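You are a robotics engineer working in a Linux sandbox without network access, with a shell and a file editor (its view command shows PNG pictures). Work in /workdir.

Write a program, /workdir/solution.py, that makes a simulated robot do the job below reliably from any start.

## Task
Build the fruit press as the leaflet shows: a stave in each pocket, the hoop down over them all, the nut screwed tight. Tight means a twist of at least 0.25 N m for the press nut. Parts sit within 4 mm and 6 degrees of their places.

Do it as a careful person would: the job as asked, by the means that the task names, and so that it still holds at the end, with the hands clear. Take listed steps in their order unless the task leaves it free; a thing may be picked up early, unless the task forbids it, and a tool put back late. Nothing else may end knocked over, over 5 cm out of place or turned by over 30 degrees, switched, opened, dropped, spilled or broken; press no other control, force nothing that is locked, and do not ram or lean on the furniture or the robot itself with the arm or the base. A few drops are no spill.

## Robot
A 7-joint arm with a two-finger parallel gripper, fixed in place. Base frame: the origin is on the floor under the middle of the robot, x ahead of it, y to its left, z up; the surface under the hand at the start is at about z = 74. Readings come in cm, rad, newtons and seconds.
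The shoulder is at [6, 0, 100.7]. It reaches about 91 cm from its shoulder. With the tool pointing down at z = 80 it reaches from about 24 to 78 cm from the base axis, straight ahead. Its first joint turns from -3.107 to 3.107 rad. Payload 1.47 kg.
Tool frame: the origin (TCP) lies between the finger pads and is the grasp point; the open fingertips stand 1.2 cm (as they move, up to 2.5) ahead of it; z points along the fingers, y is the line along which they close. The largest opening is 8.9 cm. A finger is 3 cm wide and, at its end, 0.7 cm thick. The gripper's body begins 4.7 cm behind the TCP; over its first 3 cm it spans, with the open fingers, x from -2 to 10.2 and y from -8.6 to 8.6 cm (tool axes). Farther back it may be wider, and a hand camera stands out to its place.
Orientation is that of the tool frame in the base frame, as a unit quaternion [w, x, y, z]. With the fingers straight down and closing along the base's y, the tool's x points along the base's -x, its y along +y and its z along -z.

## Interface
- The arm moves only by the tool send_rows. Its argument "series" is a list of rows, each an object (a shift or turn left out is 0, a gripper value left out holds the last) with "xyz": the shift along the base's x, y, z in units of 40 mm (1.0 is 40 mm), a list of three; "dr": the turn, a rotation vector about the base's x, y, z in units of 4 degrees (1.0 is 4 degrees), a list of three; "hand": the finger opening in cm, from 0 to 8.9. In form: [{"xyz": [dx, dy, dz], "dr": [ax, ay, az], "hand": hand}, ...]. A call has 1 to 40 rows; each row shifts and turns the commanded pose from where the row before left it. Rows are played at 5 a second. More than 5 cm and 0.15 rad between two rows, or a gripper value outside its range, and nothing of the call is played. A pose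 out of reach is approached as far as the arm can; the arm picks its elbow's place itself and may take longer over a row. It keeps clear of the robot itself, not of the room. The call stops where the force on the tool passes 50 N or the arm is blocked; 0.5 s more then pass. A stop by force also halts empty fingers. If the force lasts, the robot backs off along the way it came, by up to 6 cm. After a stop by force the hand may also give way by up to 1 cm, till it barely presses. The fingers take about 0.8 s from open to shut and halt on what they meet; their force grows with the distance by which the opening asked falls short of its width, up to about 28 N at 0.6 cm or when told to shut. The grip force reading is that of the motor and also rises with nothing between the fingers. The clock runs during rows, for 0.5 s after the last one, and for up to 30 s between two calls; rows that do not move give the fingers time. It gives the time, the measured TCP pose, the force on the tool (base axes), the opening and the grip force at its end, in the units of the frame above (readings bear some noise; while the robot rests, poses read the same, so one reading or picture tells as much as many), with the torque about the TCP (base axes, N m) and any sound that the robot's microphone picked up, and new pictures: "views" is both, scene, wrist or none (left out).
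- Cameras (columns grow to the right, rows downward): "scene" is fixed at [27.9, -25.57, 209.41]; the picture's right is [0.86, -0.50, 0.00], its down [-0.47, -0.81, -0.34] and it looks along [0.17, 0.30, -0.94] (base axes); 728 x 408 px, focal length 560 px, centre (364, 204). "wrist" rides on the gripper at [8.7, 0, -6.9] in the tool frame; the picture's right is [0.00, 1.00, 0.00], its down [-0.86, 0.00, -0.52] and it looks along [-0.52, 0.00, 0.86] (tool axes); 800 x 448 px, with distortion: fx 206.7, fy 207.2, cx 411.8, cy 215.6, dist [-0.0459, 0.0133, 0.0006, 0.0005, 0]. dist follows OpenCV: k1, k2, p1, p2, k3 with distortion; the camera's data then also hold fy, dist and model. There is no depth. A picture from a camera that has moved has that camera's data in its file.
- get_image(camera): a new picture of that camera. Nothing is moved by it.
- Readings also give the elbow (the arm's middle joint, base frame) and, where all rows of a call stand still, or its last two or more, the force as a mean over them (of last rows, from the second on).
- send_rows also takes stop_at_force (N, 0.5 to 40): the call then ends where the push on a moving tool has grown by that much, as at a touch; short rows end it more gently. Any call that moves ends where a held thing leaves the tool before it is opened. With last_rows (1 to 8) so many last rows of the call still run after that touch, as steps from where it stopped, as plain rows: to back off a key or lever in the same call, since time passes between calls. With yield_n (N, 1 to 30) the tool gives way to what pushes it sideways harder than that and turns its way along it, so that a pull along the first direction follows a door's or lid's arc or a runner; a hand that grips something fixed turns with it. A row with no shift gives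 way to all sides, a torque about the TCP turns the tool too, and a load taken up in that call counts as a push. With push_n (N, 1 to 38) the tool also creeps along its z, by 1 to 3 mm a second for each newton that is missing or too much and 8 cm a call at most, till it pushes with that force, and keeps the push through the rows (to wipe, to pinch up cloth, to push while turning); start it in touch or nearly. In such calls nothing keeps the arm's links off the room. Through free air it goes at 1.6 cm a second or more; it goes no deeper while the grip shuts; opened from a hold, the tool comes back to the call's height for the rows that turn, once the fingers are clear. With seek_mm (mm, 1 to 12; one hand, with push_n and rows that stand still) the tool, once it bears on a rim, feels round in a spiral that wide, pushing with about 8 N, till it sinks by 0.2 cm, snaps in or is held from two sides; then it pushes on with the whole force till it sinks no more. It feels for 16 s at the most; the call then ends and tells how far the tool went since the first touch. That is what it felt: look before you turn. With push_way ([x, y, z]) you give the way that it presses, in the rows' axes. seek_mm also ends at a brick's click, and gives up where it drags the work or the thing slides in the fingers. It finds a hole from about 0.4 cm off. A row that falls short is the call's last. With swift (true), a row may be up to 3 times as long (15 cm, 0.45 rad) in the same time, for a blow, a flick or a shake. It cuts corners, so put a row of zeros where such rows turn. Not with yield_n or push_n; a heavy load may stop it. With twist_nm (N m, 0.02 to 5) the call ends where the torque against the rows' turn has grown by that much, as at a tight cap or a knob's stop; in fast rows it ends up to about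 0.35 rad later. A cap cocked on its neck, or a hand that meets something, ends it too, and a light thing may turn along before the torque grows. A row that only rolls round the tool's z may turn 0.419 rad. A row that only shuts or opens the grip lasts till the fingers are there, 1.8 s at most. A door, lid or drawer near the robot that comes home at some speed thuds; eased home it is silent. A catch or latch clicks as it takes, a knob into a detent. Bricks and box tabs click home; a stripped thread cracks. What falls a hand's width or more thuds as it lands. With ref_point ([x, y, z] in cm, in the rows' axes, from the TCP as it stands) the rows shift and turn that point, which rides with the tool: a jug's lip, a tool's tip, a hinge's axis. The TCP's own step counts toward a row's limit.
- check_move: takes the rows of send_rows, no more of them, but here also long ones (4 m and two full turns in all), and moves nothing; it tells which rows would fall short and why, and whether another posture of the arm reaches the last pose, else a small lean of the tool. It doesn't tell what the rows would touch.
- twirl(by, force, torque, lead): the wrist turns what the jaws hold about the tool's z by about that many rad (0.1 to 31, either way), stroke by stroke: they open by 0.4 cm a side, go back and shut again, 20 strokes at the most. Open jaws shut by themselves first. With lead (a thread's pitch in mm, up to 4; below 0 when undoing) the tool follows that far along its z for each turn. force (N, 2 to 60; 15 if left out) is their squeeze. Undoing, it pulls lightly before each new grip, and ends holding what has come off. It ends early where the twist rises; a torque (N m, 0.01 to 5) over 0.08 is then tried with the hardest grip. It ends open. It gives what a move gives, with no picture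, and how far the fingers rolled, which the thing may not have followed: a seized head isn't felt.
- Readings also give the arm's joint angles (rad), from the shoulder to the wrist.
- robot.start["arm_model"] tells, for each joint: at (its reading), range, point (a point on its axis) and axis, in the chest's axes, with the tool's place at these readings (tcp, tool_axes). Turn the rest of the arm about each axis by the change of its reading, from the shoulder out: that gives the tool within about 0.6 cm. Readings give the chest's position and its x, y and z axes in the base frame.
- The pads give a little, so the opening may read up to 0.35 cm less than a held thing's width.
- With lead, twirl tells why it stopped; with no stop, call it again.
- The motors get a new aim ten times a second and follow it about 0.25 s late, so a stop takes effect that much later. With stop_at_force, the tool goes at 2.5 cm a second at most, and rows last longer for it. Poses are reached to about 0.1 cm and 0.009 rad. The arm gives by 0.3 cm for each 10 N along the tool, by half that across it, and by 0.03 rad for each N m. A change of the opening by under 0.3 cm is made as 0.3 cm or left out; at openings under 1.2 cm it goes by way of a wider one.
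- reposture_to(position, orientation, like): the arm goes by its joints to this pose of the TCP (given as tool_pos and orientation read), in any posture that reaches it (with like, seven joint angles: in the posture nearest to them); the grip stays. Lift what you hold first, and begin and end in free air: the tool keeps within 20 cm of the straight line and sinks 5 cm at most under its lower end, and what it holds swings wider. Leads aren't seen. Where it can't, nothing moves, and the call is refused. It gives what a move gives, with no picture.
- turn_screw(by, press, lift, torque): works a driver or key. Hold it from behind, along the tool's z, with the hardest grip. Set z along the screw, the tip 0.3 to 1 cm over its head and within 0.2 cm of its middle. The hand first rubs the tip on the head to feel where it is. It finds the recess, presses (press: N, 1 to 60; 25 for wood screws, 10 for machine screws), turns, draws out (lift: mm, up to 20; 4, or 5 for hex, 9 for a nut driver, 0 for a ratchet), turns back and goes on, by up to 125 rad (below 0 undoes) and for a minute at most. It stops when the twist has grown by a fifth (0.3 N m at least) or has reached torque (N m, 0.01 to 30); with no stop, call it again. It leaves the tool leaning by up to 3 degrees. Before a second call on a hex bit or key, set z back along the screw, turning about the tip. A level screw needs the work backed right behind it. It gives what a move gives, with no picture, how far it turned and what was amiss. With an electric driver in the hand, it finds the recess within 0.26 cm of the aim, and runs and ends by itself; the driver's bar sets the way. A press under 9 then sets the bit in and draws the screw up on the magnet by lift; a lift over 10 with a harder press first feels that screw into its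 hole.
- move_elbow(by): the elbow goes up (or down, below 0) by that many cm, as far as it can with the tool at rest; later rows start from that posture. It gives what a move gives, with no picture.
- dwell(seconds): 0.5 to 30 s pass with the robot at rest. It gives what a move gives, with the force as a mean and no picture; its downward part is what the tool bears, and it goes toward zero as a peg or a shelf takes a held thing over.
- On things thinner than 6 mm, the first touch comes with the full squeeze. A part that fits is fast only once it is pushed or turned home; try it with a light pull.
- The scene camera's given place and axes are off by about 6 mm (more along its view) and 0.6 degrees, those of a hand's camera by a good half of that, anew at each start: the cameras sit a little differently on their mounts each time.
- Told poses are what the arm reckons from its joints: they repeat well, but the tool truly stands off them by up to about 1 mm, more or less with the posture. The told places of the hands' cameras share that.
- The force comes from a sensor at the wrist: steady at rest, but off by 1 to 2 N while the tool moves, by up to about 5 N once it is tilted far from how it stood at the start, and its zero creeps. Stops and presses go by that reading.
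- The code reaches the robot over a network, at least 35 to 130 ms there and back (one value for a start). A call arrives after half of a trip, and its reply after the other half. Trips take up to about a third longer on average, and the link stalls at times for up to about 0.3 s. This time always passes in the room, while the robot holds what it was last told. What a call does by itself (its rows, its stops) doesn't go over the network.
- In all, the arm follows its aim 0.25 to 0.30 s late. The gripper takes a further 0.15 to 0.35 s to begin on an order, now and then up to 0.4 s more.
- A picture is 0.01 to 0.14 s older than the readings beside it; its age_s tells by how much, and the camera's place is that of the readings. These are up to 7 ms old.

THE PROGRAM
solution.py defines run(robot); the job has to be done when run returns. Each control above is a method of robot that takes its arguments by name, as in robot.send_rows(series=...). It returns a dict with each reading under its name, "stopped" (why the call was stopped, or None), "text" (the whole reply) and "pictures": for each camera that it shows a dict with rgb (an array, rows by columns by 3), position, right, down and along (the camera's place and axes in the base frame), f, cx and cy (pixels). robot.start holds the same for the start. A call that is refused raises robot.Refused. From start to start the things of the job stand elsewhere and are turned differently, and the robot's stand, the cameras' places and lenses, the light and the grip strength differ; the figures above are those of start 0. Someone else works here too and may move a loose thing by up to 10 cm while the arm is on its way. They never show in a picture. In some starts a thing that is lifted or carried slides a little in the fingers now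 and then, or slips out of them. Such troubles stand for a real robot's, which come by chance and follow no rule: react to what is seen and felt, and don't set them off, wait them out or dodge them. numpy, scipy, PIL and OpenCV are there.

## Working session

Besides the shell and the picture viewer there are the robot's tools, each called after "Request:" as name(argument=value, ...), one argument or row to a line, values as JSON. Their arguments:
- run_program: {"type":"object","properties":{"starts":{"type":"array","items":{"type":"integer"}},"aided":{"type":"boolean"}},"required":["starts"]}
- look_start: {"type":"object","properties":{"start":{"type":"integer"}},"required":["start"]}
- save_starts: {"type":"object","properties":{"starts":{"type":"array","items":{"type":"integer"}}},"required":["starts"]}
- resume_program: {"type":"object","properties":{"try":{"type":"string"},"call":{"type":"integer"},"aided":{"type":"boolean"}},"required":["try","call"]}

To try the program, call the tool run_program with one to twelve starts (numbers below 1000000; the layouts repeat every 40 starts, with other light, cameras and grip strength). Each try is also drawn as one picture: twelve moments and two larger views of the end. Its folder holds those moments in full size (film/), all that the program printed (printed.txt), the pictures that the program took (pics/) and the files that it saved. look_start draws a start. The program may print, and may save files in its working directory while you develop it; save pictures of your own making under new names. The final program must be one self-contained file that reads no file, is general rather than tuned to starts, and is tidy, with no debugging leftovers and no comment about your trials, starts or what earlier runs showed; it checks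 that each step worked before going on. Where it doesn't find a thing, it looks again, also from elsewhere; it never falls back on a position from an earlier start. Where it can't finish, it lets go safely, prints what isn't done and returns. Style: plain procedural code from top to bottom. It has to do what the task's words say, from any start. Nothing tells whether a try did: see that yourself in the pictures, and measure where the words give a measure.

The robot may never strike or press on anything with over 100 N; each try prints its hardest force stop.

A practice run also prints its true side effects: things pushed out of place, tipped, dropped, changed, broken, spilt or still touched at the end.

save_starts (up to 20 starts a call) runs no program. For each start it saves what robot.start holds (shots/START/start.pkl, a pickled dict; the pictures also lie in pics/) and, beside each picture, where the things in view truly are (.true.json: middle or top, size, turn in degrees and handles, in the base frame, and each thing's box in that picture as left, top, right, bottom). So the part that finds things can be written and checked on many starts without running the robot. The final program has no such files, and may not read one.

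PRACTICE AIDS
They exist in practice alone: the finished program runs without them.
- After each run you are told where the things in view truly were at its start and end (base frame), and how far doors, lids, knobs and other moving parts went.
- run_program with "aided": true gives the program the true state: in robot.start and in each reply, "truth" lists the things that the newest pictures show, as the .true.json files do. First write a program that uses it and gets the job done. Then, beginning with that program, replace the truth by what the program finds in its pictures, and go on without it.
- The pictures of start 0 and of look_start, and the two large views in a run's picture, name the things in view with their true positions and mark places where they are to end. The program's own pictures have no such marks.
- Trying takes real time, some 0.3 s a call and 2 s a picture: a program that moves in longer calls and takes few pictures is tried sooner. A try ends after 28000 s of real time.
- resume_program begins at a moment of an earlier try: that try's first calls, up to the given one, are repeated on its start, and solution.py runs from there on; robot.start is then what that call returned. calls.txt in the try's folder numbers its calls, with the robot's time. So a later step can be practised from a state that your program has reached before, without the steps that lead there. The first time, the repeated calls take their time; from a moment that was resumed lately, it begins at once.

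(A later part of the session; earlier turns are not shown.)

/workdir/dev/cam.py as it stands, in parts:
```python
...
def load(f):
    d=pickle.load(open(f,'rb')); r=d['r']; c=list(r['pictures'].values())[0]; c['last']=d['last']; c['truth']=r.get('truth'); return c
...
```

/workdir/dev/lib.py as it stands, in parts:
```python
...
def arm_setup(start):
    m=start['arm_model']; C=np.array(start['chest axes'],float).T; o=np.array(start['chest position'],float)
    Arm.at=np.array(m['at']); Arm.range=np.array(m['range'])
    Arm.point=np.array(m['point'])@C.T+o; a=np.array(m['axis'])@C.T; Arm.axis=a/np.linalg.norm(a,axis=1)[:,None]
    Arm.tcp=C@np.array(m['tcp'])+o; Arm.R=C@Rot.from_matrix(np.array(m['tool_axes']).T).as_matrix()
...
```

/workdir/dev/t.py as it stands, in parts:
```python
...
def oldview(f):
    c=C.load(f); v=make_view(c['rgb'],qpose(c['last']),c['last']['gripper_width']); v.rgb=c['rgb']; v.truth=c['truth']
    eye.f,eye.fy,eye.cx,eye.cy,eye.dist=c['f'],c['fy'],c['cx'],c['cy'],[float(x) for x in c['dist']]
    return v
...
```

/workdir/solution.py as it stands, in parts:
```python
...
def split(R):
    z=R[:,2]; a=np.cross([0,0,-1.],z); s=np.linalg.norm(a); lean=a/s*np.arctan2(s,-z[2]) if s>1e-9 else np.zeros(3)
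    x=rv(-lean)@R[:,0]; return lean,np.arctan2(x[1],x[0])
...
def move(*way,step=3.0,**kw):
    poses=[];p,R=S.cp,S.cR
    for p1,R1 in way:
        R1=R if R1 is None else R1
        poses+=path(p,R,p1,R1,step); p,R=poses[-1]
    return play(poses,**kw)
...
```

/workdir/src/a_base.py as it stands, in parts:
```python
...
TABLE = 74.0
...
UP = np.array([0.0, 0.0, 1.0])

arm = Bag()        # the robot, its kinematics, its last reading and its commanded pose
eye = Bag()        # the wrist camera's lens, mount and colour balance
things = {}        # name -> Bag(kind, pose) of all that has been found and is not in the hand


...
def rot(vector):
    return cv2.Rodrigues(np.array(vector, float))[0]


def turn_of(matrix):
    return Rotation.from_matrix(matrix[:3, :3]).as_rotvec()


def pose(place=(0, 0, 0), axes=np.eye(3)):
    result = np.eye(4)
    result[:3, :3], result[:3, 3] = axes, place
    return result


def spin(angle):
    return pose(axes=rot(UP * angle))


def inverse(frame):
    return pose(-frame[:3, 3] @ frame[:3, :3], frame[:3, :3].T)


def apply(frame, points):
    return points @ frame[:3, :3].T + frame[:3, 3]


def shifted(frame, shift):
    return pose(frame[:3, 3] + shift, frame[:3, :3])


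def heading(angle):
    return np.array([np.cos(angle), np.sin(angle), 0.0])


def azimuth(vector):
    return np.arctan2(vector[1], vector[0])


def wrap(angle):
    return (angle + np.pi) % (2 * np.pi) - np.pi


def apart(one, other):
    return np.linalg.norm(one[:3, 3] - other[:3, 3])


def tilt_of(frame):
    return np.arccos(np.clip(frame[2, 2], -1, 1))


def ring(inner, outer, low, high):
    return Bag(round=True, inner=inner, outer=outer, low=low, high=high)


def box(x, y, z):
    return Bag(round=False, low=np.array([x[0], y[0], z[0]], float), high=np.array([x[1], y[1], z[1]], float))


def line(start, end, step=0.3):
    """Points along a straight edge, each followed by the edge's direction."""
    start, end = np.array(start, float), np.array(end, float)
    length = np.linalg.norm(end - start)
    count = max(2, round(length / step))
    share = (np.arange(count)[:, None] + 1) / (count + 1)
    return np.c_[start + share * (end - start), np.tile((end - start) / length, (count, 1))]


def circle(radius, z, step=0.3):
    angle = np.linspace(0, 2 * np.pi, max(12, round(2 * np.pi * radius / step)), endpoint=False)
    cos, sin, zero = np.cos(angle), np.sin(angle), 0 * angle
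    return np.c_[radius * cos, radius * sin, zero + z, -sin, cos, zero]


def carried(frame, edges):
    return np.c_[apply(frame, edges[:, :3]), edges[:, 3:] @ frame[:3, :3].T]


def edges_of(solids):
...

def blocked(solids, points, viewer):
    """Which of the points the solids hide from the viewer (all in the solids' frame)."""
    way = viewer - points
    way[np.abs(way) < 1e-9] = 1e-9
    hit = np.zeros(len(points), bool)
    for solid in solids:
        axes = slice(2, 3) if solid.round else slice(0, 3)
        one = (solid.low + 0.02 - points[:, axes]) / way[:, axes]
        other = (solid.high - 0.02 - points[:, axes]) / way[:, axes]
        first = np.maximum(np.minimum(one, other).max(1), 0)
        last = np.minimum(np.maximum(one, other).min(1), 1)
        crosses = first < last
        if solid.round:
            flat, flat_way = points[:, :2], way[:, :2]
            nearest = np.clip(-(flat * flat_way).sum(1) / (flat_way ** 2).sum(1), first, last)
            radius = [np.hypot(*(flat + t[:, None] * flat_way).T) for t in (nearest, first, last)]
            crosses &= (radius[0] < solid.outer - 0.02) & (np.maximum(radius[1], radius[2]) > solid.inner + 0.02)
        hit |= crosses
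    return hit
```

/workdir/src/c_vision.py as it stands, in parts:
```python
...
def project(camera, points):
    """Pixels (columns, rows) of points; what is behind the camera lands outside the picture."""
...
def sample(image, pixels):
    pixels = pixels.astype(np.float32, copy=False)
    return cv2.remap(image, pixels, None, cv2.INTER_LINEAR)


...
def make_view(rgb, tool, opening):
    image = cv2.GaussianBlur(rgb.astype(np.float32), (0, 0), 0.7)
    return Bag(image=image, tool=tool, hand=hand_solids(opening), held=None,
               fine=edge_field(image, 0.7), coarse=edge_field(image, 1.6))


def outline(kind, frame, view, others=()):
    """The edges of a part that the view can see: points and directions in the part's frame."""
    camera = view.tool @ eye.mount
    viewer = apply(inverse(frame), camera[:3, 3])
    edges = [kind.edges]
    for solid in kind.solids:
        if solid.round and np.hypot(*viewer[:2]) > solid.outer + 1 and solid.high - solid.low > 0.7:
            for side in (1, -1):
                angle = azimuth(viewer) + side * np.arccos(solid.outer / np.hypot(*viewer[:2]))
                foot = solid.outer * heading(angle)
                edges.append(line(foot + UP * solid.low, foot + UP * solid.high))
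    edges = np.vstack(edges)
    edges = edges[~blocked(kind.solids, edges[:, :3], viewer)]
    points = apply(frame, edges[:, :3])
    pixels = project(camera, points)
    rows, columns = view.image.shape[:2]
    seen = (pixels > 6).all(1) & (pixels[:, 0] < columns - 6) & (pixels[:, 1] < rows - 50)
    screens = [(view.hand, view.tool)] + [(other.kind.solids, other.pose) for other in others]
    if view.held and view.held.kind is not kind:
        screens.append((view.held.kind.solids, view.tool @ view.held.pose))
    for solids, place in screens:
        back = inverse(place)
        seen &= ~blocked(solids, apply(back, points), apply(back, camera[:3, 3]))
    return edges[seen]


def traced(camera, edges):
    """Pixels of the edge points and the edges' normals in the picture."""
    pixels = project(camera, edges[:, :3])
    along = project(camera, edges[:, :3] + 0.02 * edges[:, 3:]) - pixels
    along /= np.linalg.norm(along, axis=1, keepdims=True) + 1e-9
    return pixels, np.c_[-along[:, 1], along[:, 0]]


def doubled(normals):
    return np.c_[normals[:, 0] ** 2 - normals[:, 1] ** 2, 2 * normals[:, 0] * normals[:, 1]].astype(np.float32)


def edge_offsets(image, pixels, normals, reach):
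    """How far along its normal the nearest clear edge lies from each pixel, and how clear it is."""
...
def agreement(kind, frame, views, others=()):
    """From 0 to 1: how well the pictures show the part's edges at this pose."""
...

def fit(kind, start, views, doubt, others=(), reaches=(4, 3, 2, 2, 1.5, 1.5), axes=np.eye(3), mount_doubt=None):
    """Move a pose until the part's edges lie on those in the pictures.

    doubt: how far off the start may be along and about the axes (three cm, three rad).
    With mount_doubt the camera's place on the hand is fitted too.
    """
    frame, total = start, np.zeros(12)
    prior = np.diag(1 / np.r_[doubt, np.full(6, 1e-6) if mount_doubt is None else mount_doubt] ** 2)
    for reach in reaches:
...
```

View /workdir/dev/v.png

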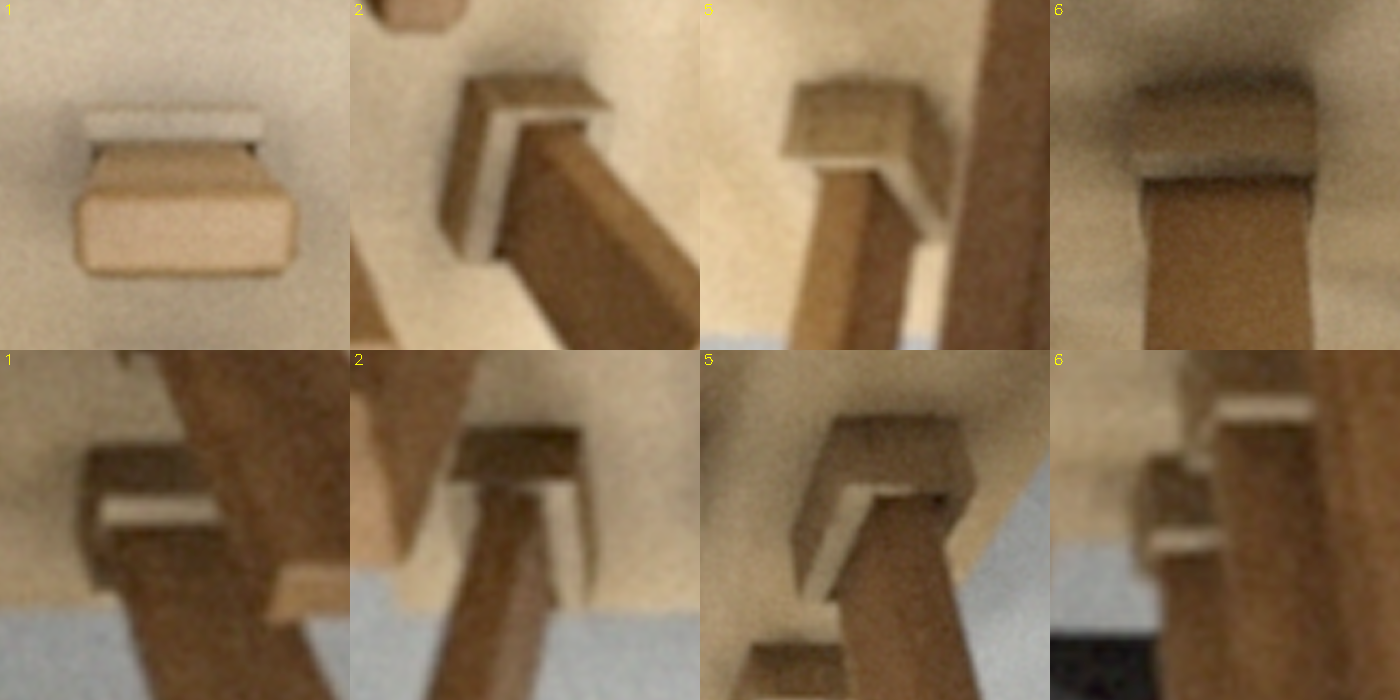

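```bash
cd /workdir; python3 - <<'E'
s=open('src/a_base.py').read()
s=s.replace('''arm = Bag()        # the robot, its kinematics, its last reading and its commanded pose
eye = Bag()        # the wrist camera's lens, mount and colour balance
things = {}        # name -> Bag(kind, pose) of all that has been found and is not in the hand
''','''arm = Bag()        # the robot, its last reading, its commanded pose and what it holds
eye = Bag()        # the wrist camera's lens and its place on the hand
things = {}        # name -> Bag(kind, pose, fitted) of all that has been found and is not in the hand


class Trouble(Exception):
    """A step did not work."""
''')
s=s.replace('''    count = max(2, round(length / step))
''','''    count = max(5, round(length / step))
''')
s=s.replace('''def blocked(solids''','''def skin_of(solids, step):
    """Points all over the solids' surfaces."""
    clouds = []
    for solid in solids:
        low, high = solid.low, solid.high
        if solid.round:
            low, high = (solid.inner, 0, low), (solid.outer, 2 * np.pi * solid.outer, high)
        scales = [np.linspace(a, b, int((b - a) / step) + 2) for a, b in zip(low, high)]
        grid = np.stack(np.meshgrid(*scales), -1).reshape(-1, 3)
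        u, v, w = grid[((grid == low) | (grid == high)).any(1)].T
        clouds.append(np.c_[u * np.cos(v / solid.outer), u * np.sin(v / solid.outer), w] if solid.round else np.c_[u, v, w])
    return np.vstack(clouds)


def blocked(solids''')
open('src/a_base.py','w').write(s)
E
cat > src/b_parts.py <<'E'
# ---------------------------------------------------------------- the parts and the hand
# A part's frame stands in the middle of its underside.

def shape(solids, edges=None, **more):
    skin = skin_of(solids, 0.2)
    middle = (skin.min(0) + skin.max(0)) / 2
    return Bag(solids=solids, skin=skin, middle=middle, edges=edges_of(solids) if edges is None else edges, **more)


def rectangle(x, y, z, step):
    corners = [(x[0], y[0], z), (x[1], y[0], z), (x[1], y[1], z), (x[0], y[1], z)]
    return np.vstack([line(corners[k - 1], corners[k], step) for k in range(4)])


def pan_edges():
    """The rim, the spindle's tip, and each pocket's outer wall and dividing wedges."""
    pocket = np.vstack([line((5.87, -1.3, 5.18), (5.87, 1.3, 5.18))]
                       + [line((4.8, side, 5.0), (5.7, side, 5.0))[::2] for side in (1.335, -1.335)])
    return np.vstack([circle(8.71, 4.56), circle(8.28, 4.62), circle(0.4, 14.58)]
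                     + [carried(spin(k * np.pi / 5), pocket) for k in range(10)])


def fingertip(opening):
    """How far the fingertips stand ahead of the TCP."""
    return np.sqrt(5.5 ** 2 - (opening / 2 - 0.894) ** 2) - 3.0


def hand_solids(opening):
    """Fingers, knuckles and palm in the tool frame."""
    tip, half = fingertip(opening), opening / 2
    solids = []
    for side in (1, -1):
        for inner, outer, back, front in ((0, 0.7, 1.7, 0), (0, 1.3, 4, 1.7), (0, 2.1, 6.5, 4), (-0.3, 4.2, 9, 5.8)):
            solids.append(box((-1.5, 1.5), sorted((side * (half + inner), side * (half + outer))), (tip - back, tip - front)))
    return solids + [box((-2, 2), (-5, 5), (-9, -4.7))]


def pinch(site, width, patch, depth, turns, cost=0.0):
    """The ways to pinch a part at one site, each as the tool's pose in the part's frame.

    site: a point at the top of the gripped faces, which lie across the part's y; patch: their
    half width and height; depth: how far below the site the fingertips may go; turns: the
    turns of the part that bring like faces there. The tool may be pitched about the closing line.
    """
    spots = np.stack(np.meshgrid(np.linspace(-patch[0], patch[0], 7), 0, np.linspace(0, patch[1], 25)), -1).reshape(-1, 3)
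    tip, grips = fingertip(width), []
    for pitch in np.radians(np.arange(-90, 91, 7.5)):
        for across in np.arange(-2, 2.1, 0.4):
            for spare in (0, 0.35):
                low = depth - spare - 1.5 * abs(np.sin(pitch))
                tool = pose((across, 0, low), rot((0, pitch, 0))) @ pose((0, 0, -tip))
                x, _, z = apply(inverse(tool), spots).T
                on_pad = (abs(x) < 1.35) & (z < tip - 0.08) & (z > tip - 2.8)
                if not on_pad.any() or z.min() < -3:
                    continue
                contact = np.ptp(x[on_pad]) + np.ptp(z[on_pad]) if patch[0] == 0 else np.ptp(z[on_pad])
                if contact > 0.4:
                    price = cost + 0.5 / contact + 0.4 * abs(x[on_pad].mean()) + 0.4 * spare + pitch ** 2
                    grips += [Bag(tool=turn @ pose(site, rot((0, np.pi, 0))) @ tool, width=width, cost=price, pitch=pitch)
                              for turn in turns]
    return grips


def spins(count):
    return [spin(2 * np.pi * k / count) for k in range(count)]


def tipped(degrees, directions):
    return [pose(axes=rot(heading(2 * np.pi * k / directions) * np.radians(degrees))) for k in range(directions)]


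SOCKETS = [(x, y) for y in (-6.4, 0, 6.4) for x in (-4.5, 0, 4.5)] + [(9, 0)]
SPINDLE_TOP = 14.55
QUARTER = np.pi / 2
ON_SIDE = pose(axes=rot((QUARTER, 0, 0)))
ON_FACE = pose(axes=rot((0, QUARTER, 0)))
BODY = [box((-2, 10.4), (-4.5, 4.5), (-12, -4.7)), box((-4.5, 4.5), (-5, 5), (-28, -7.7))]

# rests: the attitudes in which a thing is looked for; clear: how well its edges usually show;
# alike: the turns that leave a part's seat the same; flip: the turn that swaps its like ends.
PAN = shape([ring(0, 8.2, 2.8, 3.4), ring(8.3, 8.6, 3.9, 4.55), ring(4.35, 4.55, 4.4, 5.05), ring(5.95, 6.15, 4.4, 5.05),
             ring(0, 0.57, 3.4, 14.4)], pan_edges(), rests=spins(40)[:4], clear=0.8)
TRAY = shape([box((-15.68, 15.68), (-11.93, 11.93), (0.9, 1))], rectangle((-15.68, 15.68), (-11.93, 11.93), 1, 1.0),
             rests=spins(120)[:60], clear=0.6)
RACK = shape([box((-7.45, 19.4), (-9.45, 9.45), (0.9, 1))] + [box((x - 1.05, x + 1.05), (y - 1.6, y + 1.6), (1, 2.5)) for x, y in SOCKETS],
             np.vstack([rectangle((-7.45, 19.4), (-9.45, 9.45), 1, 1.0)]
                       + [line((x + side, y - 1.3, 8.53), (x + side, y + 1.3, 8.53)) for x, y in SOCKETS for side in (-0.45, 0.45)]),
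             rests=spins(120), clear=0.6)
STRAINER = shape([ring(0.6, 4.1, 0.05, 0.22), ring(0.6, 1.17, 0.22, 1.4)], rests=spins(1) + tipped(12, 6), clear=0.7,
                 alike=spins(24), flip=None, grips=pinch((0, 0, 1.4), 2.35, (0, 1.15), 1.0, spins(24)))
PLATE = shape([ring(0.6, 4.18, 0.1, 1.37), ring(0.6, 1.48, 1.37, 4.18)], rests=spins(1) + tipped(12, 6), clear=0.8,
              alike=spins(24), flip=None, grips=pinch((0, 0, 4.18), 3.0, (0, 2.8), 2.2, spins(24)))
SPACER = shape([ring(0.8, 2.09, 0.1, 3.1)], rests=spins(1) + tipped(25, 8) + tipped(90, 24)[:12], clear=0.8,
               alike=spins(24), flip=pose((0, 0, 3.2), rot((np.pi, 0, 0))),
               grips=pinch((0, 0, 3.2), 4.2, (0, 3.2), 2.3, spins(24)))
WASHER = shape([ring(0.75, 1.69, 0.04, 0.78)], rests=spins(1) + tipped(20, 8) + tipped(38, 12), clear=0.8,
               alike=spins(24), flip=pose((0, 0, 0.8), rot((np.pi, 0, 0))),
               grips=pinch((0, 0, 0.8), 3.35, (0, 0.8), 0.68, spins(24)))
NUT = shape([ring(0.6, 1.48, 0.05, 2.36), box((1.4, 4.15), (-0.52, 0.52), (0.92, 2.3)), box((-4.15, -1.4), (-0.52, 0.52), (0.92, 2.3))],
            rests=[tip @ turn for tip in spins(1) + tipped(25, 6) for turn in spins(24)[:12]]
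            + [turn @ pose(axes=rot((0, roll, 0))) @ ON_SIDE for roll in (-0.23, 0.23) for turn in spins(24)], clear=0.6,
            alike=spins(24), flip=None,
            grips=pinch((0, 0, 2.4), 3.0, (0, 2.4), 1.8, spins(2))
            + pinch((0, 0, 2.3), 8.3, (0.4, 1.4), 2.0, spins(4)[1::2], cost=1.5))
HOOP = shape([ring(6.13, 6.37, 0, 1.76), ring(4.75, 6.37, 1.6, 1.82),
              box((6.3, 8.4), (-1.1, 1.1), (0.4, 1.6)), box((-8.4, -6.3), (-1.1, 1.1), (0.4, 1.6))],
             rests=spins(24)[:12], clear=0.7, alike=spins(2), flip=None,
             grips=pinch((0, 5.45, 1.8), 1.75, (0, 1.8), 1.4, [spin(np.radians(a + b)) for a in (-54, -18, 18, 54) for b in (0, 180)]))
STAVE = shape([box((-0.5, 0.5), (-1.3, 1.3), (0, 7.6))], edges_of([box((-0.45, 0.45), (-1.25, 1.25), (0.06, 7.54))]),
              rests=spins(24)[:12] + [turn @ side for side in (ON_SIDE, ON_FACE) for turn in spins(36)[:18]], clear=0.6,
              alike=spins(2), flip=pose((0, 0, 7.6), rot((np.pi, 0, 0))),
              grips=pinch((0, 0, 7.6), 1.0, (1.3, 3), 1.9, spins(4)[1::2]) + pinch((0, 0, 7.6), 2.6, (0.5, 3), 2.6, spins(2), cost=1.0))
STAVE.solids = [box((-0.45, 0.45), (-1.25, 1.25), (0.06, 7.54))]

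E
python3 - <<'E'
s=open('/workdir/src/c_vision.py').read()
s=s.replace("rows - 50","rows - 65")
a=s.index('def fit(')
s=s[:a]+'''def fit(kind, start, views, doubt, others=(), reaches=(4, 3, 2, 2, 1.5, 1.5), about=None, mount_doubt=None):
    """Move a pose until the part's edges lie on those in the pictures.

    doubt: how far off the start may be (three cm, three rad) in the frame `about`, by default the
    base's axes at the part's middle. With mount_doubt the camera's place on the hand is fitted too.
    """
    about = pose(apply(start, kind.middle)) if about is None else about
    pivot, axes = about[:3, 3], about[:3, :3]
    frame, total = start, np.zeros(12)
    prior = np.diag(1 / np.r_[doubt, np.full(6, 1e-6) if mount_doubt is None else mount_doubt] ** 2)
    for reach in reaches:
        normal, pull = prior.copy(), -prior @ total
        for view in views:
            camera = view.tool @ eye.mount
            edges = carried(frame, outline(kind, frame, view, others))
            if len(edges) < 4:
                continue
            points = edges[:, :3]
            pixels, normals = traced(camera, edges)
            offset, clear = edge_offsets(view.image, pixels, normals, reach)
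            gain = ((project(camera, points + 0.01 * np.eye(3)[:, None]) - pixels) * normals).sum(2).T / 0.01
            rows = np.c_[gain @ axes, np.cross(points - pivot, gain) @ axes,
                         -gain @ camera[:3, :3], -np.cross(points - camera[:3, 3], gain) @ camera[:3, :3]]
            weight = clear / (1 + (offset / (0.45 * reach)) ** 2)
            normal += rows.T @ (weight[:, None] * rows)
            pull += rows.T @ (weight * offset)
        step = np.linalg.solve(normal, pull)
        total += step
        frame = pose(pivot + axes @ step[:3], rot(axes @ step[3:6])) @ pose(-pivot) @ frame
        pivot = pivot + axes @ step[:3]
        if mount_doubt is not None:
            eye.mount = eye.mount @ pose(step[6:9], rot(step[9:]))
    return frame, agreement(kind, frame, views, others)


def scan(kind, rests, views, centre, radius, cell=0.35):
    """Poses of a part near a place, the likeliest first; rests are its poses over the origin."""
    steps = (np.arange(28) - 13.5) * cell
    grid = np.stack(np.meshgrid(steps, steps, 0), -1).reshape(-1, 3).astype(np.float32)
    size = 28 * cell
    count = int(np.ceil(2 * radius / size))
    tiles = [np.array([i - (count - 1) / 2, j - (count - 1) / 2, 0]) * size for i, j in np.ndindex(count, count)]
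    found = []
    for tile in [tile for tile in tiles if np.linalg.norm(tile) < radius + size / 4]:
        for rest in rests:
            frame = shifted(rest, tile + centre * (1, 1, 0))
            total, points = np.zeros(len(grid)), 5
            for view in views:
                camera = view.tool @ eye.mount
                edges = facing(kind, apply(inverse(frame), camera[:3, 3]))
                edges = carried(frame, edges[np.linspace(0, len(edges) - 1, min(48, len(edges))).astype(int)])
                field = sample(view.coarse, project(camera, edges[:, None, :3].astype(np.float32) + grid))
                total += np.einsum("pgk,pk->g", field, doubled(traced(camera, edges)[1]))
                points += len(edges)
            found.append((total.max() / points, shifted(frame, grid[total.argmax()])))
    return [frame for _, frame in sorted(found, key=lambda entry: -entry[0])]

'''
old=s[s.index('def outline('):s.index("    points = apply(frame, edges[:, :3])\n    pixels = project(camera, points)\n    rows, columns")]
s=s.replace(old,'''def facing(kind, viewer):
    """The edges and outlines that a part turns toward a viewer (all in the part's frame)."""
    edges = [kind.edges]
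    for solid in kind.solids:
        if solid.round and np.hypot(*viewer[:2]) > solid.outer + 1 and solid.high - solid.low > 0.7:
            for side in (1, -1):
                angle = azimuth(viewer) + side * np.arccos(solid.outer / np.hypot(*viewer[:2]))
                foot = solid.outer * heading(angle)
                edges.append(line(foot + UP * solid.low, foot + UP * solid.high))
    edges = np.vstack(edges)
    return edges[~blocked(kind.solids, edges[:, :3], viewer)]


def outline(kind, frame, view, others=()):
    """Those of a part's edges that neither the hand nor other things hide in a view."""
    camera = view.tool @ eye.mount
    edges = facing(kind, apply(inverse(frame), camera[:3, 3]))
''')
s=s.replace("if view.held and view.held.kind is not kind:","if view.held and not np.allclose(view.held_at, frame, atol=3):") if False else s
open('/workdir/src/c_vision.py','w').write(s)
E
cat > src/d_arm.py <<'E'

# ---------------------------------------------------------------- moving

def note(reply):
    w, x, y, z = reply["orientation"]
    arm.tool = pose(reply["tool_pos"], Rotation.from_quat([x, y, z, w]).as_matrix())
    arm.opening = reply["gripper_width"]
    arm.force = np.array(reply["force"])
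    arm.torque = np.array(reply["wrist_torque"])
    arm.stopped = reply["stopped"]


def bearing(point):
    return azimuth(point - arm.shoulder)


def attitude(angle, pitch=0.0):
    """Fingers down with the camera's side toward the angle, then swung toward that side by the pitch."""
    side = heading(angle)
    return np.c_[side, np.cross(-UP, side), -UP] @ rot((0, pitch, 0))


def lean_and_roll(tool):
    """The turn that tips the tool out of the vertical, and the camera's side measured from the arm's bearing."""
    axis = np.cross(-UP, tool[:3, 2])
    sine = np.linalg.norm(axis) + 1e-9
    lean = axis / sine * np.arctan2(sine, -tool[2, 2])
    return lean, wrap(azimuth(rot(-lean) @ tool[:3, 0]) - bearing(tool[:3, 3]))


def strain(tools):
    """How awkward each of these tool poses is for the arm; infinite where it cannot take it."""
    side, fingers, out = tools[:, :3, 0], tools[:, :3, 2], tools[:, :3, 3] - arm.shoulder
    along = (out * fingers).sum(1)
    stretch = np.hypot(np.sqrt(np.maximum((out ** 2).sum(1) - along ** 2, 0)) - 7.6, along - 24.7)
    lean = np.arccos(np.clip(-fingers[:, 2], -1, 1))
    level_side = side + fingers * (side[:, 2] / (1.001 - fingers[:, 2]))[:, None]
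    roll = abs(wrap(azimuth(level_side.T) - azimuth(out.T)))
    inward = np.maximum(-(fingers * out)[:, :2].sum(1) / np.hypot(*out.T[:2]), 0)
    cost = lean ** 2 + 0.1 * roll ** 2 + 3 * inward + 2 * np.maximum(-side[:, 2], 0) + 0.3 * np.maximum(stretch - 61.5, 0)
    return np.where((stretch > 21) & (stretch < 63.9) & (roll + 0.5 * lean < 2.6) & (lean < 1.25) & (inward < 0.5), cost, np.inf)


def between(start, goal, step):
    """Poses along the straight way to a goal; the wrist never rolls through its stop."""
    (lean, roll), (last_lean, last_roll) = lean_and_roll(start), lean_and_roll(goal)
    place, shift = start[:3, 3], goal[:3, 3] - start[:3, 3]
    swing = last_roll - roll + wrap(bearing(goal[:3, 3]) - bearing(place))
    count = int(max(np.linalg.norm(shift) / step, np.hypot(swing, np.linalg.norm(last_lean - lean)) / 0.1)) + 1
    return [pose(place + share * shift, rot(lean + share * (last_lean - lean)) @ attitude(bearing(place) + roll + share * swing))
            for share in np.arange(1, count + 1) / count]


def play(poses, hand=None, **options):
    """Send the tool through the poses. True where a stop that was asked for ended the move."""
    rows = [{"xyz": ((other[:3, 3] - one[:3, 3]) / 4).tolist(), "dr": (np.degrees(turn_of(other @ inverse(one))) / 4).tolist()}
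            for one, other in zip([arm.aim] + poses, poses)]
    if hand is not None:
        rows[0]["hand"] = float(hand)
    for first in range(0, len(rows), 40):
        note(arm.robot.send_rows(series=rows[first:first + 40], **options))
        astray = apart(arm.tool, poses[first:first + 40][-1]) > 1.0
        if arm.stopped or astray:
            break
    if arm.stopped or astray or "push_n" in options:
        arm.aim, arm.readings = arm.tool, 1
    elif np.linalg.norm(arm.force) < 6:
        # The commanded pose is not told, so it is estimated as a running mean of the readings.
        arm.readings = min(arm.readings + 1, 4)
        arm.aim = pose(poses[-1][:3, 3] + (arm.tool - poses[-1])[:3, 3] / arm.readings,
                       rot(turn_of(arm.tool @ inverse(poses[-1])) / arm.readings) @ poses[-1][:3, :3])
    else:
        arm.aim = poses[-1]
    if arm.held and (arm.opening < arm.held.width - 0.6 or "left the tool" in (arm.stopped or "")):
        arm.held = None
        raise Trouble("it slipped out of the fingers")
    if not options and (arm.stopped or astray):
        raise Trouble(arm.stopped or "the arm fell short")
    return bool(arm.stopped)


def go(*goals, step=2.5, hand=None):
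    poses = [arm.aim]
    for goal in goals:
        poses += between(poses[-1], goal, step) + [goal]
    play(poses[1:] + poses[-1:], hand)


def feel(goal, force=5, step=0.25):
    """Go slowly toward a goal. True where something is touched on the way."""
    return play(between(arm.aim, goal, step) + [goal], stop_at_force=force)


def settle(goal, point=np.zeros(3), within=0.07):
    """Correct the pose until a point of the tool frame is where the goal wants it."""
    for _ in range(3):
        if np.linalg.norm(apply(arm.tool, point) - apply(goal, point)) < within:
            return
        go(goal)


def set_hand(opening):
    play([arm.aim], opening)


def cells(points):
    return tuple(np.clip(points[..., :2] * 4 + 440, 0, 879).astype(int).T)


def terrain(margin=0.0, without=None):
    """A map of the heights of all known things, in quarter centimetres, widened by a margin."""
    heights = np.full((880, 880), TABLE, np.float32)
    for name, thing in things.items():
        if name != without:
            points = apply(thing.pose, thing.kind.skin)
            np.maximum.at(heights, cells(points), points[:, 2].astype(np.float32))
    size = 2 * round(4 * margin) + 1
    return cv2.dilate(heights, cv2.getStructuringElement(cv2.MORPH_ELLIPSE, (size, size)))


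def dip(heights, frame, points):
    """How far the points of a frame dip below the heights."""
    points = apply(frame, points)
    return (heights[cells(points)] - points[:, 2]).max()


def hand_skin(opening):
    return np.vstack([skin_of(hand_solids(opening), 0.5), skin_of(BODY, 1.0)])


def travel(*goals, hand=None):
    """Go by way of the goals, rising over what is known to be in the way. A part is carried low."""
    poses = [arm.aim]
    for goal in goals:
        poses += between(poses[-1], goal, 2.0 if arm.held else 3.0)
    points = hand_skin(max(arm.opening, hand or 0))
    if arm.held:
        points = np.vstack([points, apply(arm.held.pose, arm.held.kind.skin[::3])])
    heights = terrain(1.5)
    heights = heights + 0.9 if arm.held else np.maximum(heights + 2.5, TABLE + 9)
    given = np.array([each[2, 3] for each in poses])
    levels = given + [dip(heights, each, points) for each in poses]
    levels = np.maximum(levels, np.maximum(np.r_[levels[1:], 0], np.r_[0, levels[:-1]]))
    kept = [0, -1] if arm.held else slice(None)
    levels[kept] = np.maximum(levels, given)[kept]
    index = np.arange(len(poses))
    levels = (levels - 2.5 * abs(index[:, None] - index)).max(1)
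    raised = [shifted(each, UP * lift) for each, lift in zip(poses, levels - given)]
    rise = between(arm.aim, raised[0], 2.0) + raised[:1]
    if hand is not None:
        play(rise)
        rise = raised[:1]
    play(rise + raised + between(raised[-1], poses[-1], 2.0) + poses[-1:] * 2, hand)


def snap():
    view = make_view(arm.robot.get_image(camera="wrist")["pictures"]["wrist"]["rgb"], arm.tool, arm.opening)
    view.held = arm.held
    return view


def look(target, distance, turn=0.0, pitch=0.0):
    """Take a picture of a place. The camera's side is turned from the arm's bearing; the tool leans out as far as it must."""
    outward = heading(bearing(target))
    for lean in np.arange(0, 1.2, 0.06):
        axes = rot(np.cross(outward, UP) * lean) @ attitude(azimuth(outward) + turn, pitch)
        tool = pose(target - axes @ apply(eye.mount, UP * distance), axes)
        tool = shifted(tool, UP * max(0, dip(terrain(1.5), tool, hand_skin(8.9)) + 2.5))
        if strain(tool[None])[0] < np.inf:
            travel(tool, hand=8.9 if arm.opening < 8 else None)
            return snap()
    raise Trouble("a place is out of sight")

E
cat > dev/hook.py <<'E'

# ================= development hook (not part of the final program)
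import pickle, time, builtins, json
DEV = Bag(n=0, truth=None, log=open("log.txt", "w"), t0=time.time(), sim=0, calls=0)
np.set_printoptions(precision=2, suppress=True, linewidth=200)
def log(*a):
    builtins.print(f"[{DEV.calls} {DEV.sim:.0f}s]", *a, file=DEV.log, flush=True)
def ypr(f): return np.r_[f[:3, 3], np.degrees(azimuth(f[:3, 0])), np.degrees(tilt_of(f))].round(2)
class Spy:
    def __init__(s, robot): s._r = robot; s.start = robot.start; s.Refused = robot.Refused
    def __getattr__(s, name):
        f = getattr(s._r, name)
        def call(**kw):
            r = f(**kw); DEV.calls += 1; DEV.sim = r.get("time_s", DEV.sim)
            if name == "get_image":
                DEV.truth = r.get("truth")
                rec = dict(rgb=r["pictures"]["wrist"]["rgb"], tool=arm.tool, opening=arm.opening, truth=DEV.truth, eye=dict(vars(eye)), shoulder=arm.shoulder,
                           things={k: t.pose for k, t in things.items()}, held=arm.held and (arm.held.name, arm.held.pose), call=DEV.calls)
                pickle.dump(rec, open(f"v{DEV.n:03d}.pkl", "wb")); log("pic", DEV.n); DEV.n += 1
            elif "tool_pos" in r:
                heard = [l for l in r["text"].split("\n") if "heard" in l]
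                log(" ", name, len(kw.get("series", [])), {k: v for k, v in kw.items() if k not in ("series", "like", "position", "orientation")} or "", r["tool_pos"], "F", r["force"], "T", r["wrist_torque"], "w", r["gripper_width"], "J", np.round(r["joint angles"], 1), (r["stopped"] or "")[:60], *heard)
            return r
        return call
def print(*a):
    builtins.print(*a); log("PRINT", *a)
_fit = fit
KINDS = {id(v): k for k, v in list(globals().items()) if isinstance(v, Bag) and hasattr(v, "solids")}
def fit(kind, start, views, *a, **k):
    f, m = _fit(kind, start, views, *a, **k)
    log("    fit", KINDS.get(id(kind)), len(views), ypr(start), "->", ypr(f), round(float(m), 2)); return f, m
_run = run
def run(robot):
    try: _run(Spy(robot))
    except Exception:
        import traceback; print(traceback.format_exc()[-900:])
    builtins.print("sim", DEV.sim, "calls", DEV.calls, "pics", DEV.n, "real", round(time.time() - DEV.t0))
E
cat > dev/build.sh <<'E'
#!/bin/bash
# build.sh [extra files...]: concatenates the sources, extras and the dev hook
cd /workdir; cat src/[a-z]_*.py "$@" dev/hook.py > solution.py; python3 -c "import ast;ast.parse(open('solution.py').read())"
E
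chmod +x dev/build.sh; time python3 -c "
exec(open('dev/t.py').read())
for k in (STRAINER,PLATE,SPACER,WASHER,NUT,HOOP,STAVE):
    g=min(k.grips,key=lambda g:g.cost); print(len(k.grips),len(k.skin),len(k.rests),g.tool[:3,3],g.cost,g.tool[:3,0],np.degrees(max(g.pitch for g in k.grips)))
print(len(hand_skin(3)))"
```

```text
3648 5644 7 [0.    0.    2.893] 0.5491990846681926 [-1.  0. -0.] 90.0
7632 8886 7 [0.    0.    4.447] 0.2380952380952383 [-1.  0. -0.] 90.0
7728 3262 21 [0.    0.    3.266] 0.23437500000000017 [-1.  0. -0.] 90.0
1368 1014 21 [0.    0.    2.564] 0.8823529411764705 [-1.  0. -0.] 90.0
1276 2620 132 [0.    0.    3.067] 0.2941176470588237 [-1.  0. -0.] 90.0
1936 10096 12 [4.409 3.203 2.9  ] 0.39215686274509826 [-0.588  0.809 -0.   ] 90.0
1684 1690 48 [0.    0.    8.186] 0.28571428571428586 [-0. -1. -0.] 90.0
4338
real	0m1.037s
user	0m1.061s
sys	0m0.072s
```

```bash
cd /workdir; python3 - <<'E'
s=open('src/b_parts.py').read()
s=s.replace("STAVE = shape([box((-0.5, 0.5), (-1.3, 1.3), (0, 7.6))], edges_of([box((-0.45, 0.45), (-1.25, 1.25), (0.06, 7.54))]),","STAVE = shape([box((-0.45, 0.45), (-1.25, 1.25), (0.06, 7.54))],")
s=s.replace("STAVE.solids = [box((-0.45, 0.45), (-1.25, 1.25), (0.06, 7.54))]\n","")
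s+='''PARTS = {"hoop": HOOP, "plate": PLATE, "strainer": STRAINER, "nut": NUT, "spacer": SPACER, "washer": WASHER}

'''
s=s.replace("\n\nPARTS =","\nPARTS =")
open('src/b_parts.py','w').write(s)
E
cat > src/e_find.py <<'E'

# ---------------------------------------------------------------- finding things

LEVEL = (0.5, 0.5, 0.01, 0.001, 0.001, 0.1)      # doubt about a thing that stands flat
LOOSE = (0.5, 0.5, 0.5, 0.3, 0.3, 0.3)           # doubt about a thing that may lie any way


def middle_of(kind, frame):
    return apply(frame, kind.middle)


def around(frame, without=None):
    """The known things that might hide something at this pose."""
    return [thing for name, thing in things.items()
            if name != without and thing.kind not in (TRAY, RACK) and apart(thing.pose, frame) < 18]


def resting(kind, axes, level):
    """A part's pose in a given attitude with its middle over the origin and its lowest point on a level."""
    points = apply(axes, kind.skin)
    return shifted(axes, -middle_of(kind, axes) * (1, 1, 0) + UP * (level - points[:, 2].min()))


def refine(name, kind, guess, views):
    """Fit a pose to pictures. What very nearly stands on the table or a board is set exactly on it."""
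    others = around(guess, name)
    if kind in (PAN, TRAY, RACK):
        return fit(kind, guess, views, LEVEL, others)
    frame, mark = fit(kind, guess, views, LOOSE, others)
    if kind.flip is not None and frame[2, 2] < 0:
        frame = frame @ kind.flip
    for level in (TABLE, BOARD):
        if tilt_of(frame) < 0.06 and abs(frame[2, 3] - level) < 0.3:
            flat = pose((*frame[:2, 3], level), rot(UP * azimuth(frame[:3, 0])))
            flat, flat_mark = fit(kind, flat, views, LEVEL, others, reaches=(2, 1.5, 1.5))
            if flat_mark > 0.93 * mark:
                return flat, flat_mark
    return frame, mark


def locate(name, kind, views, place, radius):
    """The pose near a place at which the pictures best show a thing, or None."""
    if kind in (PAN, TRAY, RACK):
        rests = [shifted(rest, UP * TABLE) for rest in kind.rests]
    else:
        rests = [resting(kind, rest, level) for rest in kind.rests for level in (TABLE, BOARD)]
    heights = terrain(without=name)
    best, best_mark, tried = None, 0.55 * kind.clear, []
    for guess in scan(kind, rests, views, place, radius):
        points, middle = apply(guess, kind.skin[::7]), middle_of(kind, guess)
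        buried = np.mean(heights[cells(points)] > points[:, 2] + 0.3) > 0.6
        if buried or sum(np.linalg.norm(middle - other) < 2.5 for other in tried) >= 4:
            continue
        tried.append(middle)
        frame, mark = refine(name, kind, guess, views)
        if mark > best_mark:
            best, best_mark = frame, mark
        if len(tried) == 12:
            break
    return best


def glance(place, distance):
    """Two pictures of a stretch of the table."""
    return [look(place - 12 * heading(bearing(place)), distance, pitch=0.55), look(place, distance, pitch=0.3)]


def inspect(name, kind, guess):
    """Look at a thing from close by and note its exact pose. False where it is not there."""
    things[name] = thing = Bag(kind=kind, pose=guess, fitted=False, views=[])
    middle = middle_of(kind, guess)
    if kind in (PAN, TRAY, RACK):
        thing.views = glance(middle, 31)
    else:
        pitch = np.clip((np.hypot(*(middle - arm.shoulder)[:2]) - 55) / 45, 0.1, 0.65)
        distance = 21 if kind is HOOP else 18
        thing.views = [look(middle, distance, -0.4, pitch + 0.5), look(middle, distance, 0, pitch)]
    thing.pose, mark = refine(name, kind, guess, thing.views)
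    if mark < 0.6 * kind.clear:
        del things[name]
    return name in things


def find(name, kind, near, views=None, radius=16):
    """Look for a thing near a place, then all over the table."""
    things.pop(name, None)
    near = np.array([*near[:2], BOARD])
    sweep = [arm.shoulder * (1, 1, 0) + UP * BOARD + reach * heading(angle)
             for reach in (45, 70) for angle in np.arange(-1.5, 1.6, 0.5)]
    for place in [near] + sorted(sweep, key=lambda other: np.linalg.norm(other - near)):
        guess = locate(name, kind, views or glance(place, 27 if place is near else 42), place, radius)
        if guess is not None and inspect(name, kind, guess):
            return
        views, radius = None, 20
    raise Trouble(f"the {name} is nowhere to be seen")


def face_spout(frame, views):
    """Of the ten turns that fit the pan's pockets, the one that puts the red spout at its -y."""
    spots = np.array([(x, y, 2.4) for x in (-0.3, 0, 0.3) for y in (-9.5, -9.8)])
    redness = []
    for turn in spins(10):
        colours = []
        for view in views:
            camera = view.tool @ eye.mount
            seen = ~blocked([ring(0, 8.9, 2.8, 4.7)], spots, apply(inverse(frame @ turn), camera[:3, 3]))
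            colours.append(sample(view.image, project(camera, apply(frame @ turn, spots))[None])[0][seen])
        colours = np.vstack(colours + [np.ones(3)])
        redness.append(np.median(colours[:, 0] / (colours.sum(1) + 10)))
    return frame @ spins(10)[np.argmax(redness)]


def calibrate(guess):
    """Look at the pan from all sides, and fit its pose and the camera's place on the hand together."""
    things["pan"] = pan = Bag(kind=PAN, pose=guess, fitted=False)
    target = guess[:3, 3] + 4 * UP
    pan.views = [look(target, distance, turn, pitch) for distance, turn, pitch in
                 ((24, -2.2, 0), (24, -1.57, -0.4), (24, 0, 0.54), (24, 1.57, -0.4), (24, 2.0, 0), (30, 0, 0.54))]
    eye.mount = eye.told_mount
    frame, _ = fit(PAN, guess, pan.views[-1:], (1, 1, 0.3, 0.001, 0.001, 0.2), reaches=(6, 4, 3, 2))
    frame[2, 3] = TABLE
    frame, _ = fit(PAN, frame, pan.views, (1, 1, 0.02, 0.001, 0.001, 0.1), reaches=(10, 8, 6, 4, 3, 2, 2, 1.5, 1.5),
                   mount_doubt=(0.4, 0.4, 0.4, 0.006, 0.006, 0.006))
    pan.pose = face_spout(frame, pan.views)
    return min(agreement(PAN, frame, [view]) for view in pan.views) > 0.6 * PAN.clear


def find_pan():
    for angle in (0, 0.7, -0.7, 1.4, -1.4) * 2:
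        place = arm.shoulder * (1, 1, 0) + UP * TABLE + 52 * heading(angle)
        view = look(place, 42, pitch=0.75)
        guess = locate("pan", PAN, [view], place, 38)
        if guess is not None and calibrate(guess):
            return view
        eye.mount = eye.told_mount
    raise Trouble("the pan is nowhere to be seen")


def survey():
    """Find the pan, the two boards and the parts on and beside them."""
    views = [find_pan(), things["pan"].views[-1]]
    centre = things["pan"].pose[:3, 3]
    find("rack", RACK, centre, views, 45)
    rack = things["rack"]
    for number, (x, y) in enumerate(SOCKETS):
        things[f"stave {number}"] = Bag(kind=STAVE, pose=rack.pose @ pose((x, y, BOARD - TABLE)), fitted=False, views=[])
    find("tray", TRAY, centre, views, 45)
    tray = things["tray"]
    for name, kind in PARTS.items():
        guess = locate(name, kind, tray.views, tray.pose[:3, 3], 24)
        if guess is None:
            find(name, kind, tray.pose[:3, 3])
        else:
            things[name] = Bag(kind=kind, pose=guess, fitted=False, views=[])


def wake(robot):
    """Take in the start's readings and bring the arm into a plain posture, high over the table."""
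    start, camera = robot.start, robot.start["pictures"]["wrist"]
    arm.robot, arm.held, arm.readings = robot, None, 1
    arm.shoulder = np.add(start["chest position"], np.dot(start["arm_model"]["point"][0], start["chest axes"]))
    note(start)
    arm.aim = arm.tool
    eye.f, eye.fy, eye.cx, eye.cy = (float(camera[key]) for key in ("f", "fy", "cx", "cy"))
    eye.dist = [float(value) for value in camera["dist"]]
    axes = Rotation.from_matrix(np.c_[camera["right"], camera["down"], camera["along"]]).as_matrix()
    eye.mount = eye.told_mount = inverse(arm.tool) @ pose(camera["position"], axes)
    play([shifted(arm.aim, UP * lift) for lift in np.linspace(0, max(0, TABLE + 36 - arm.tool[2, 3]), 6)])
    angle = float(np.clip(bearing(arm.tool[:3, 3]), -0.6, 0.6))
    x, y, z, w = Rotation.from_matrix(attitude(angle)).as_quat().tolist()
    place = arm.shoulder * (1, 1, 0) + 38 * heading(angle) + UP * (TABLE + 36)
    note(robot.reposture_to(position=place.tolist(), orientation=[w, x, y, z], like=[angle, -0.4, 0, 2.0, 0, 1.5, 0]))
    arm.aim = arm.tool

E
cat > dev/run_survey.py <<'E'
def run(robot):
    wake(robot)
    survey()
    for n, t in things.items(): log("FOUND", n, ypr(t.pose))
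    for n, k in PARTS.items():
        ok = inspect(n, k, things[n].pose); log("INSPECT", n, ok and ypr(things[n].pose))
    r = robot.check_move(series=[dict(xyz=[10, 0, 0]), dict(xyz=[-10, 0, 0])]); log(r)
    r = robot.check_move(series=[dict(xyz=[0, 0, 1])]); log(r)
E
dev/build.sh dev/run_survey.py; cat > /tmp/b.py <<'E'
exec(open('/workdir/dev/t.py').read())
eye.mount=np.load('dev/M4.npy'); arm.shoulder=np.array([6,0,100.7])
F=sorted(glob.glob('runs/006_start4/*.pkl'))
V=[oldview(F[i]) for i in (0,2)]
for n,k,r in [('pan',PAN,38),('rack',RACK,45),('tray',TRAY,45)]:
    t=time.time(); f=locate(n,k,V[:1],np.array([48,23,74.]),r); print(n,ypr(f),time.time()-t); things[n]=Bag(kind=k,pose=f)
print(ypr(face_spout(things['pan'].pose,[oldview(F[i]) for i in (0,1,6,10,11,4)])))
V=[oldview(F[i]) for i in (0,55)]
for n,k in PARTS.items():
    t=time.time(); f=locate(n,k,V,things['tray'].pose[:3,3],24); print(n,f is not None and (ypr(f),agreement(k,f,V)),time.time()-t)
    if f is not None: things[n]=Bag(kind=k,pose=f)
E
python3 /tmp/b.py
```

```text
pan [48.27 23.29 73.99 10.28  0.01] 0.6329009532928467
rack [25.07 38.07 74.   48.64  0.03] 18.103031158447266
tray [67.42  4.4  74.   40.57  0.03] 7.409858703613281
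[ 48.27  23.29  73.99 154.28   0.01]
hoop (array([80.66,  6.69, 75.03, -1.69,  0.02]), np.float32(0.72738284)) 2.943119764328003
plate (array([67.71, -2.72, 75.01, -0.01,  0.01]), np.float32(0.8505844)) 1.3807263374328613
strainer (array([59.1 ,  7.03, 75.  ,  0.01,  0.01]), np.float32(0.62341434)) 1.277364730834961
nut (array([ 58.63, -11.72,  74.17, 151.32,   3.7 ]), np.float32(0.6666313)) 19.09829592704773
spacer (array([51.15,  1.27, 74.  ,  0.01,  0.  ]), np.float32(0.842523)) 2.9752073287963867
washer (array([56.04, -2.12, 74.6 , -0.55, 13.66]), np.float32(0.72302026)) 2.9007203578948975
```

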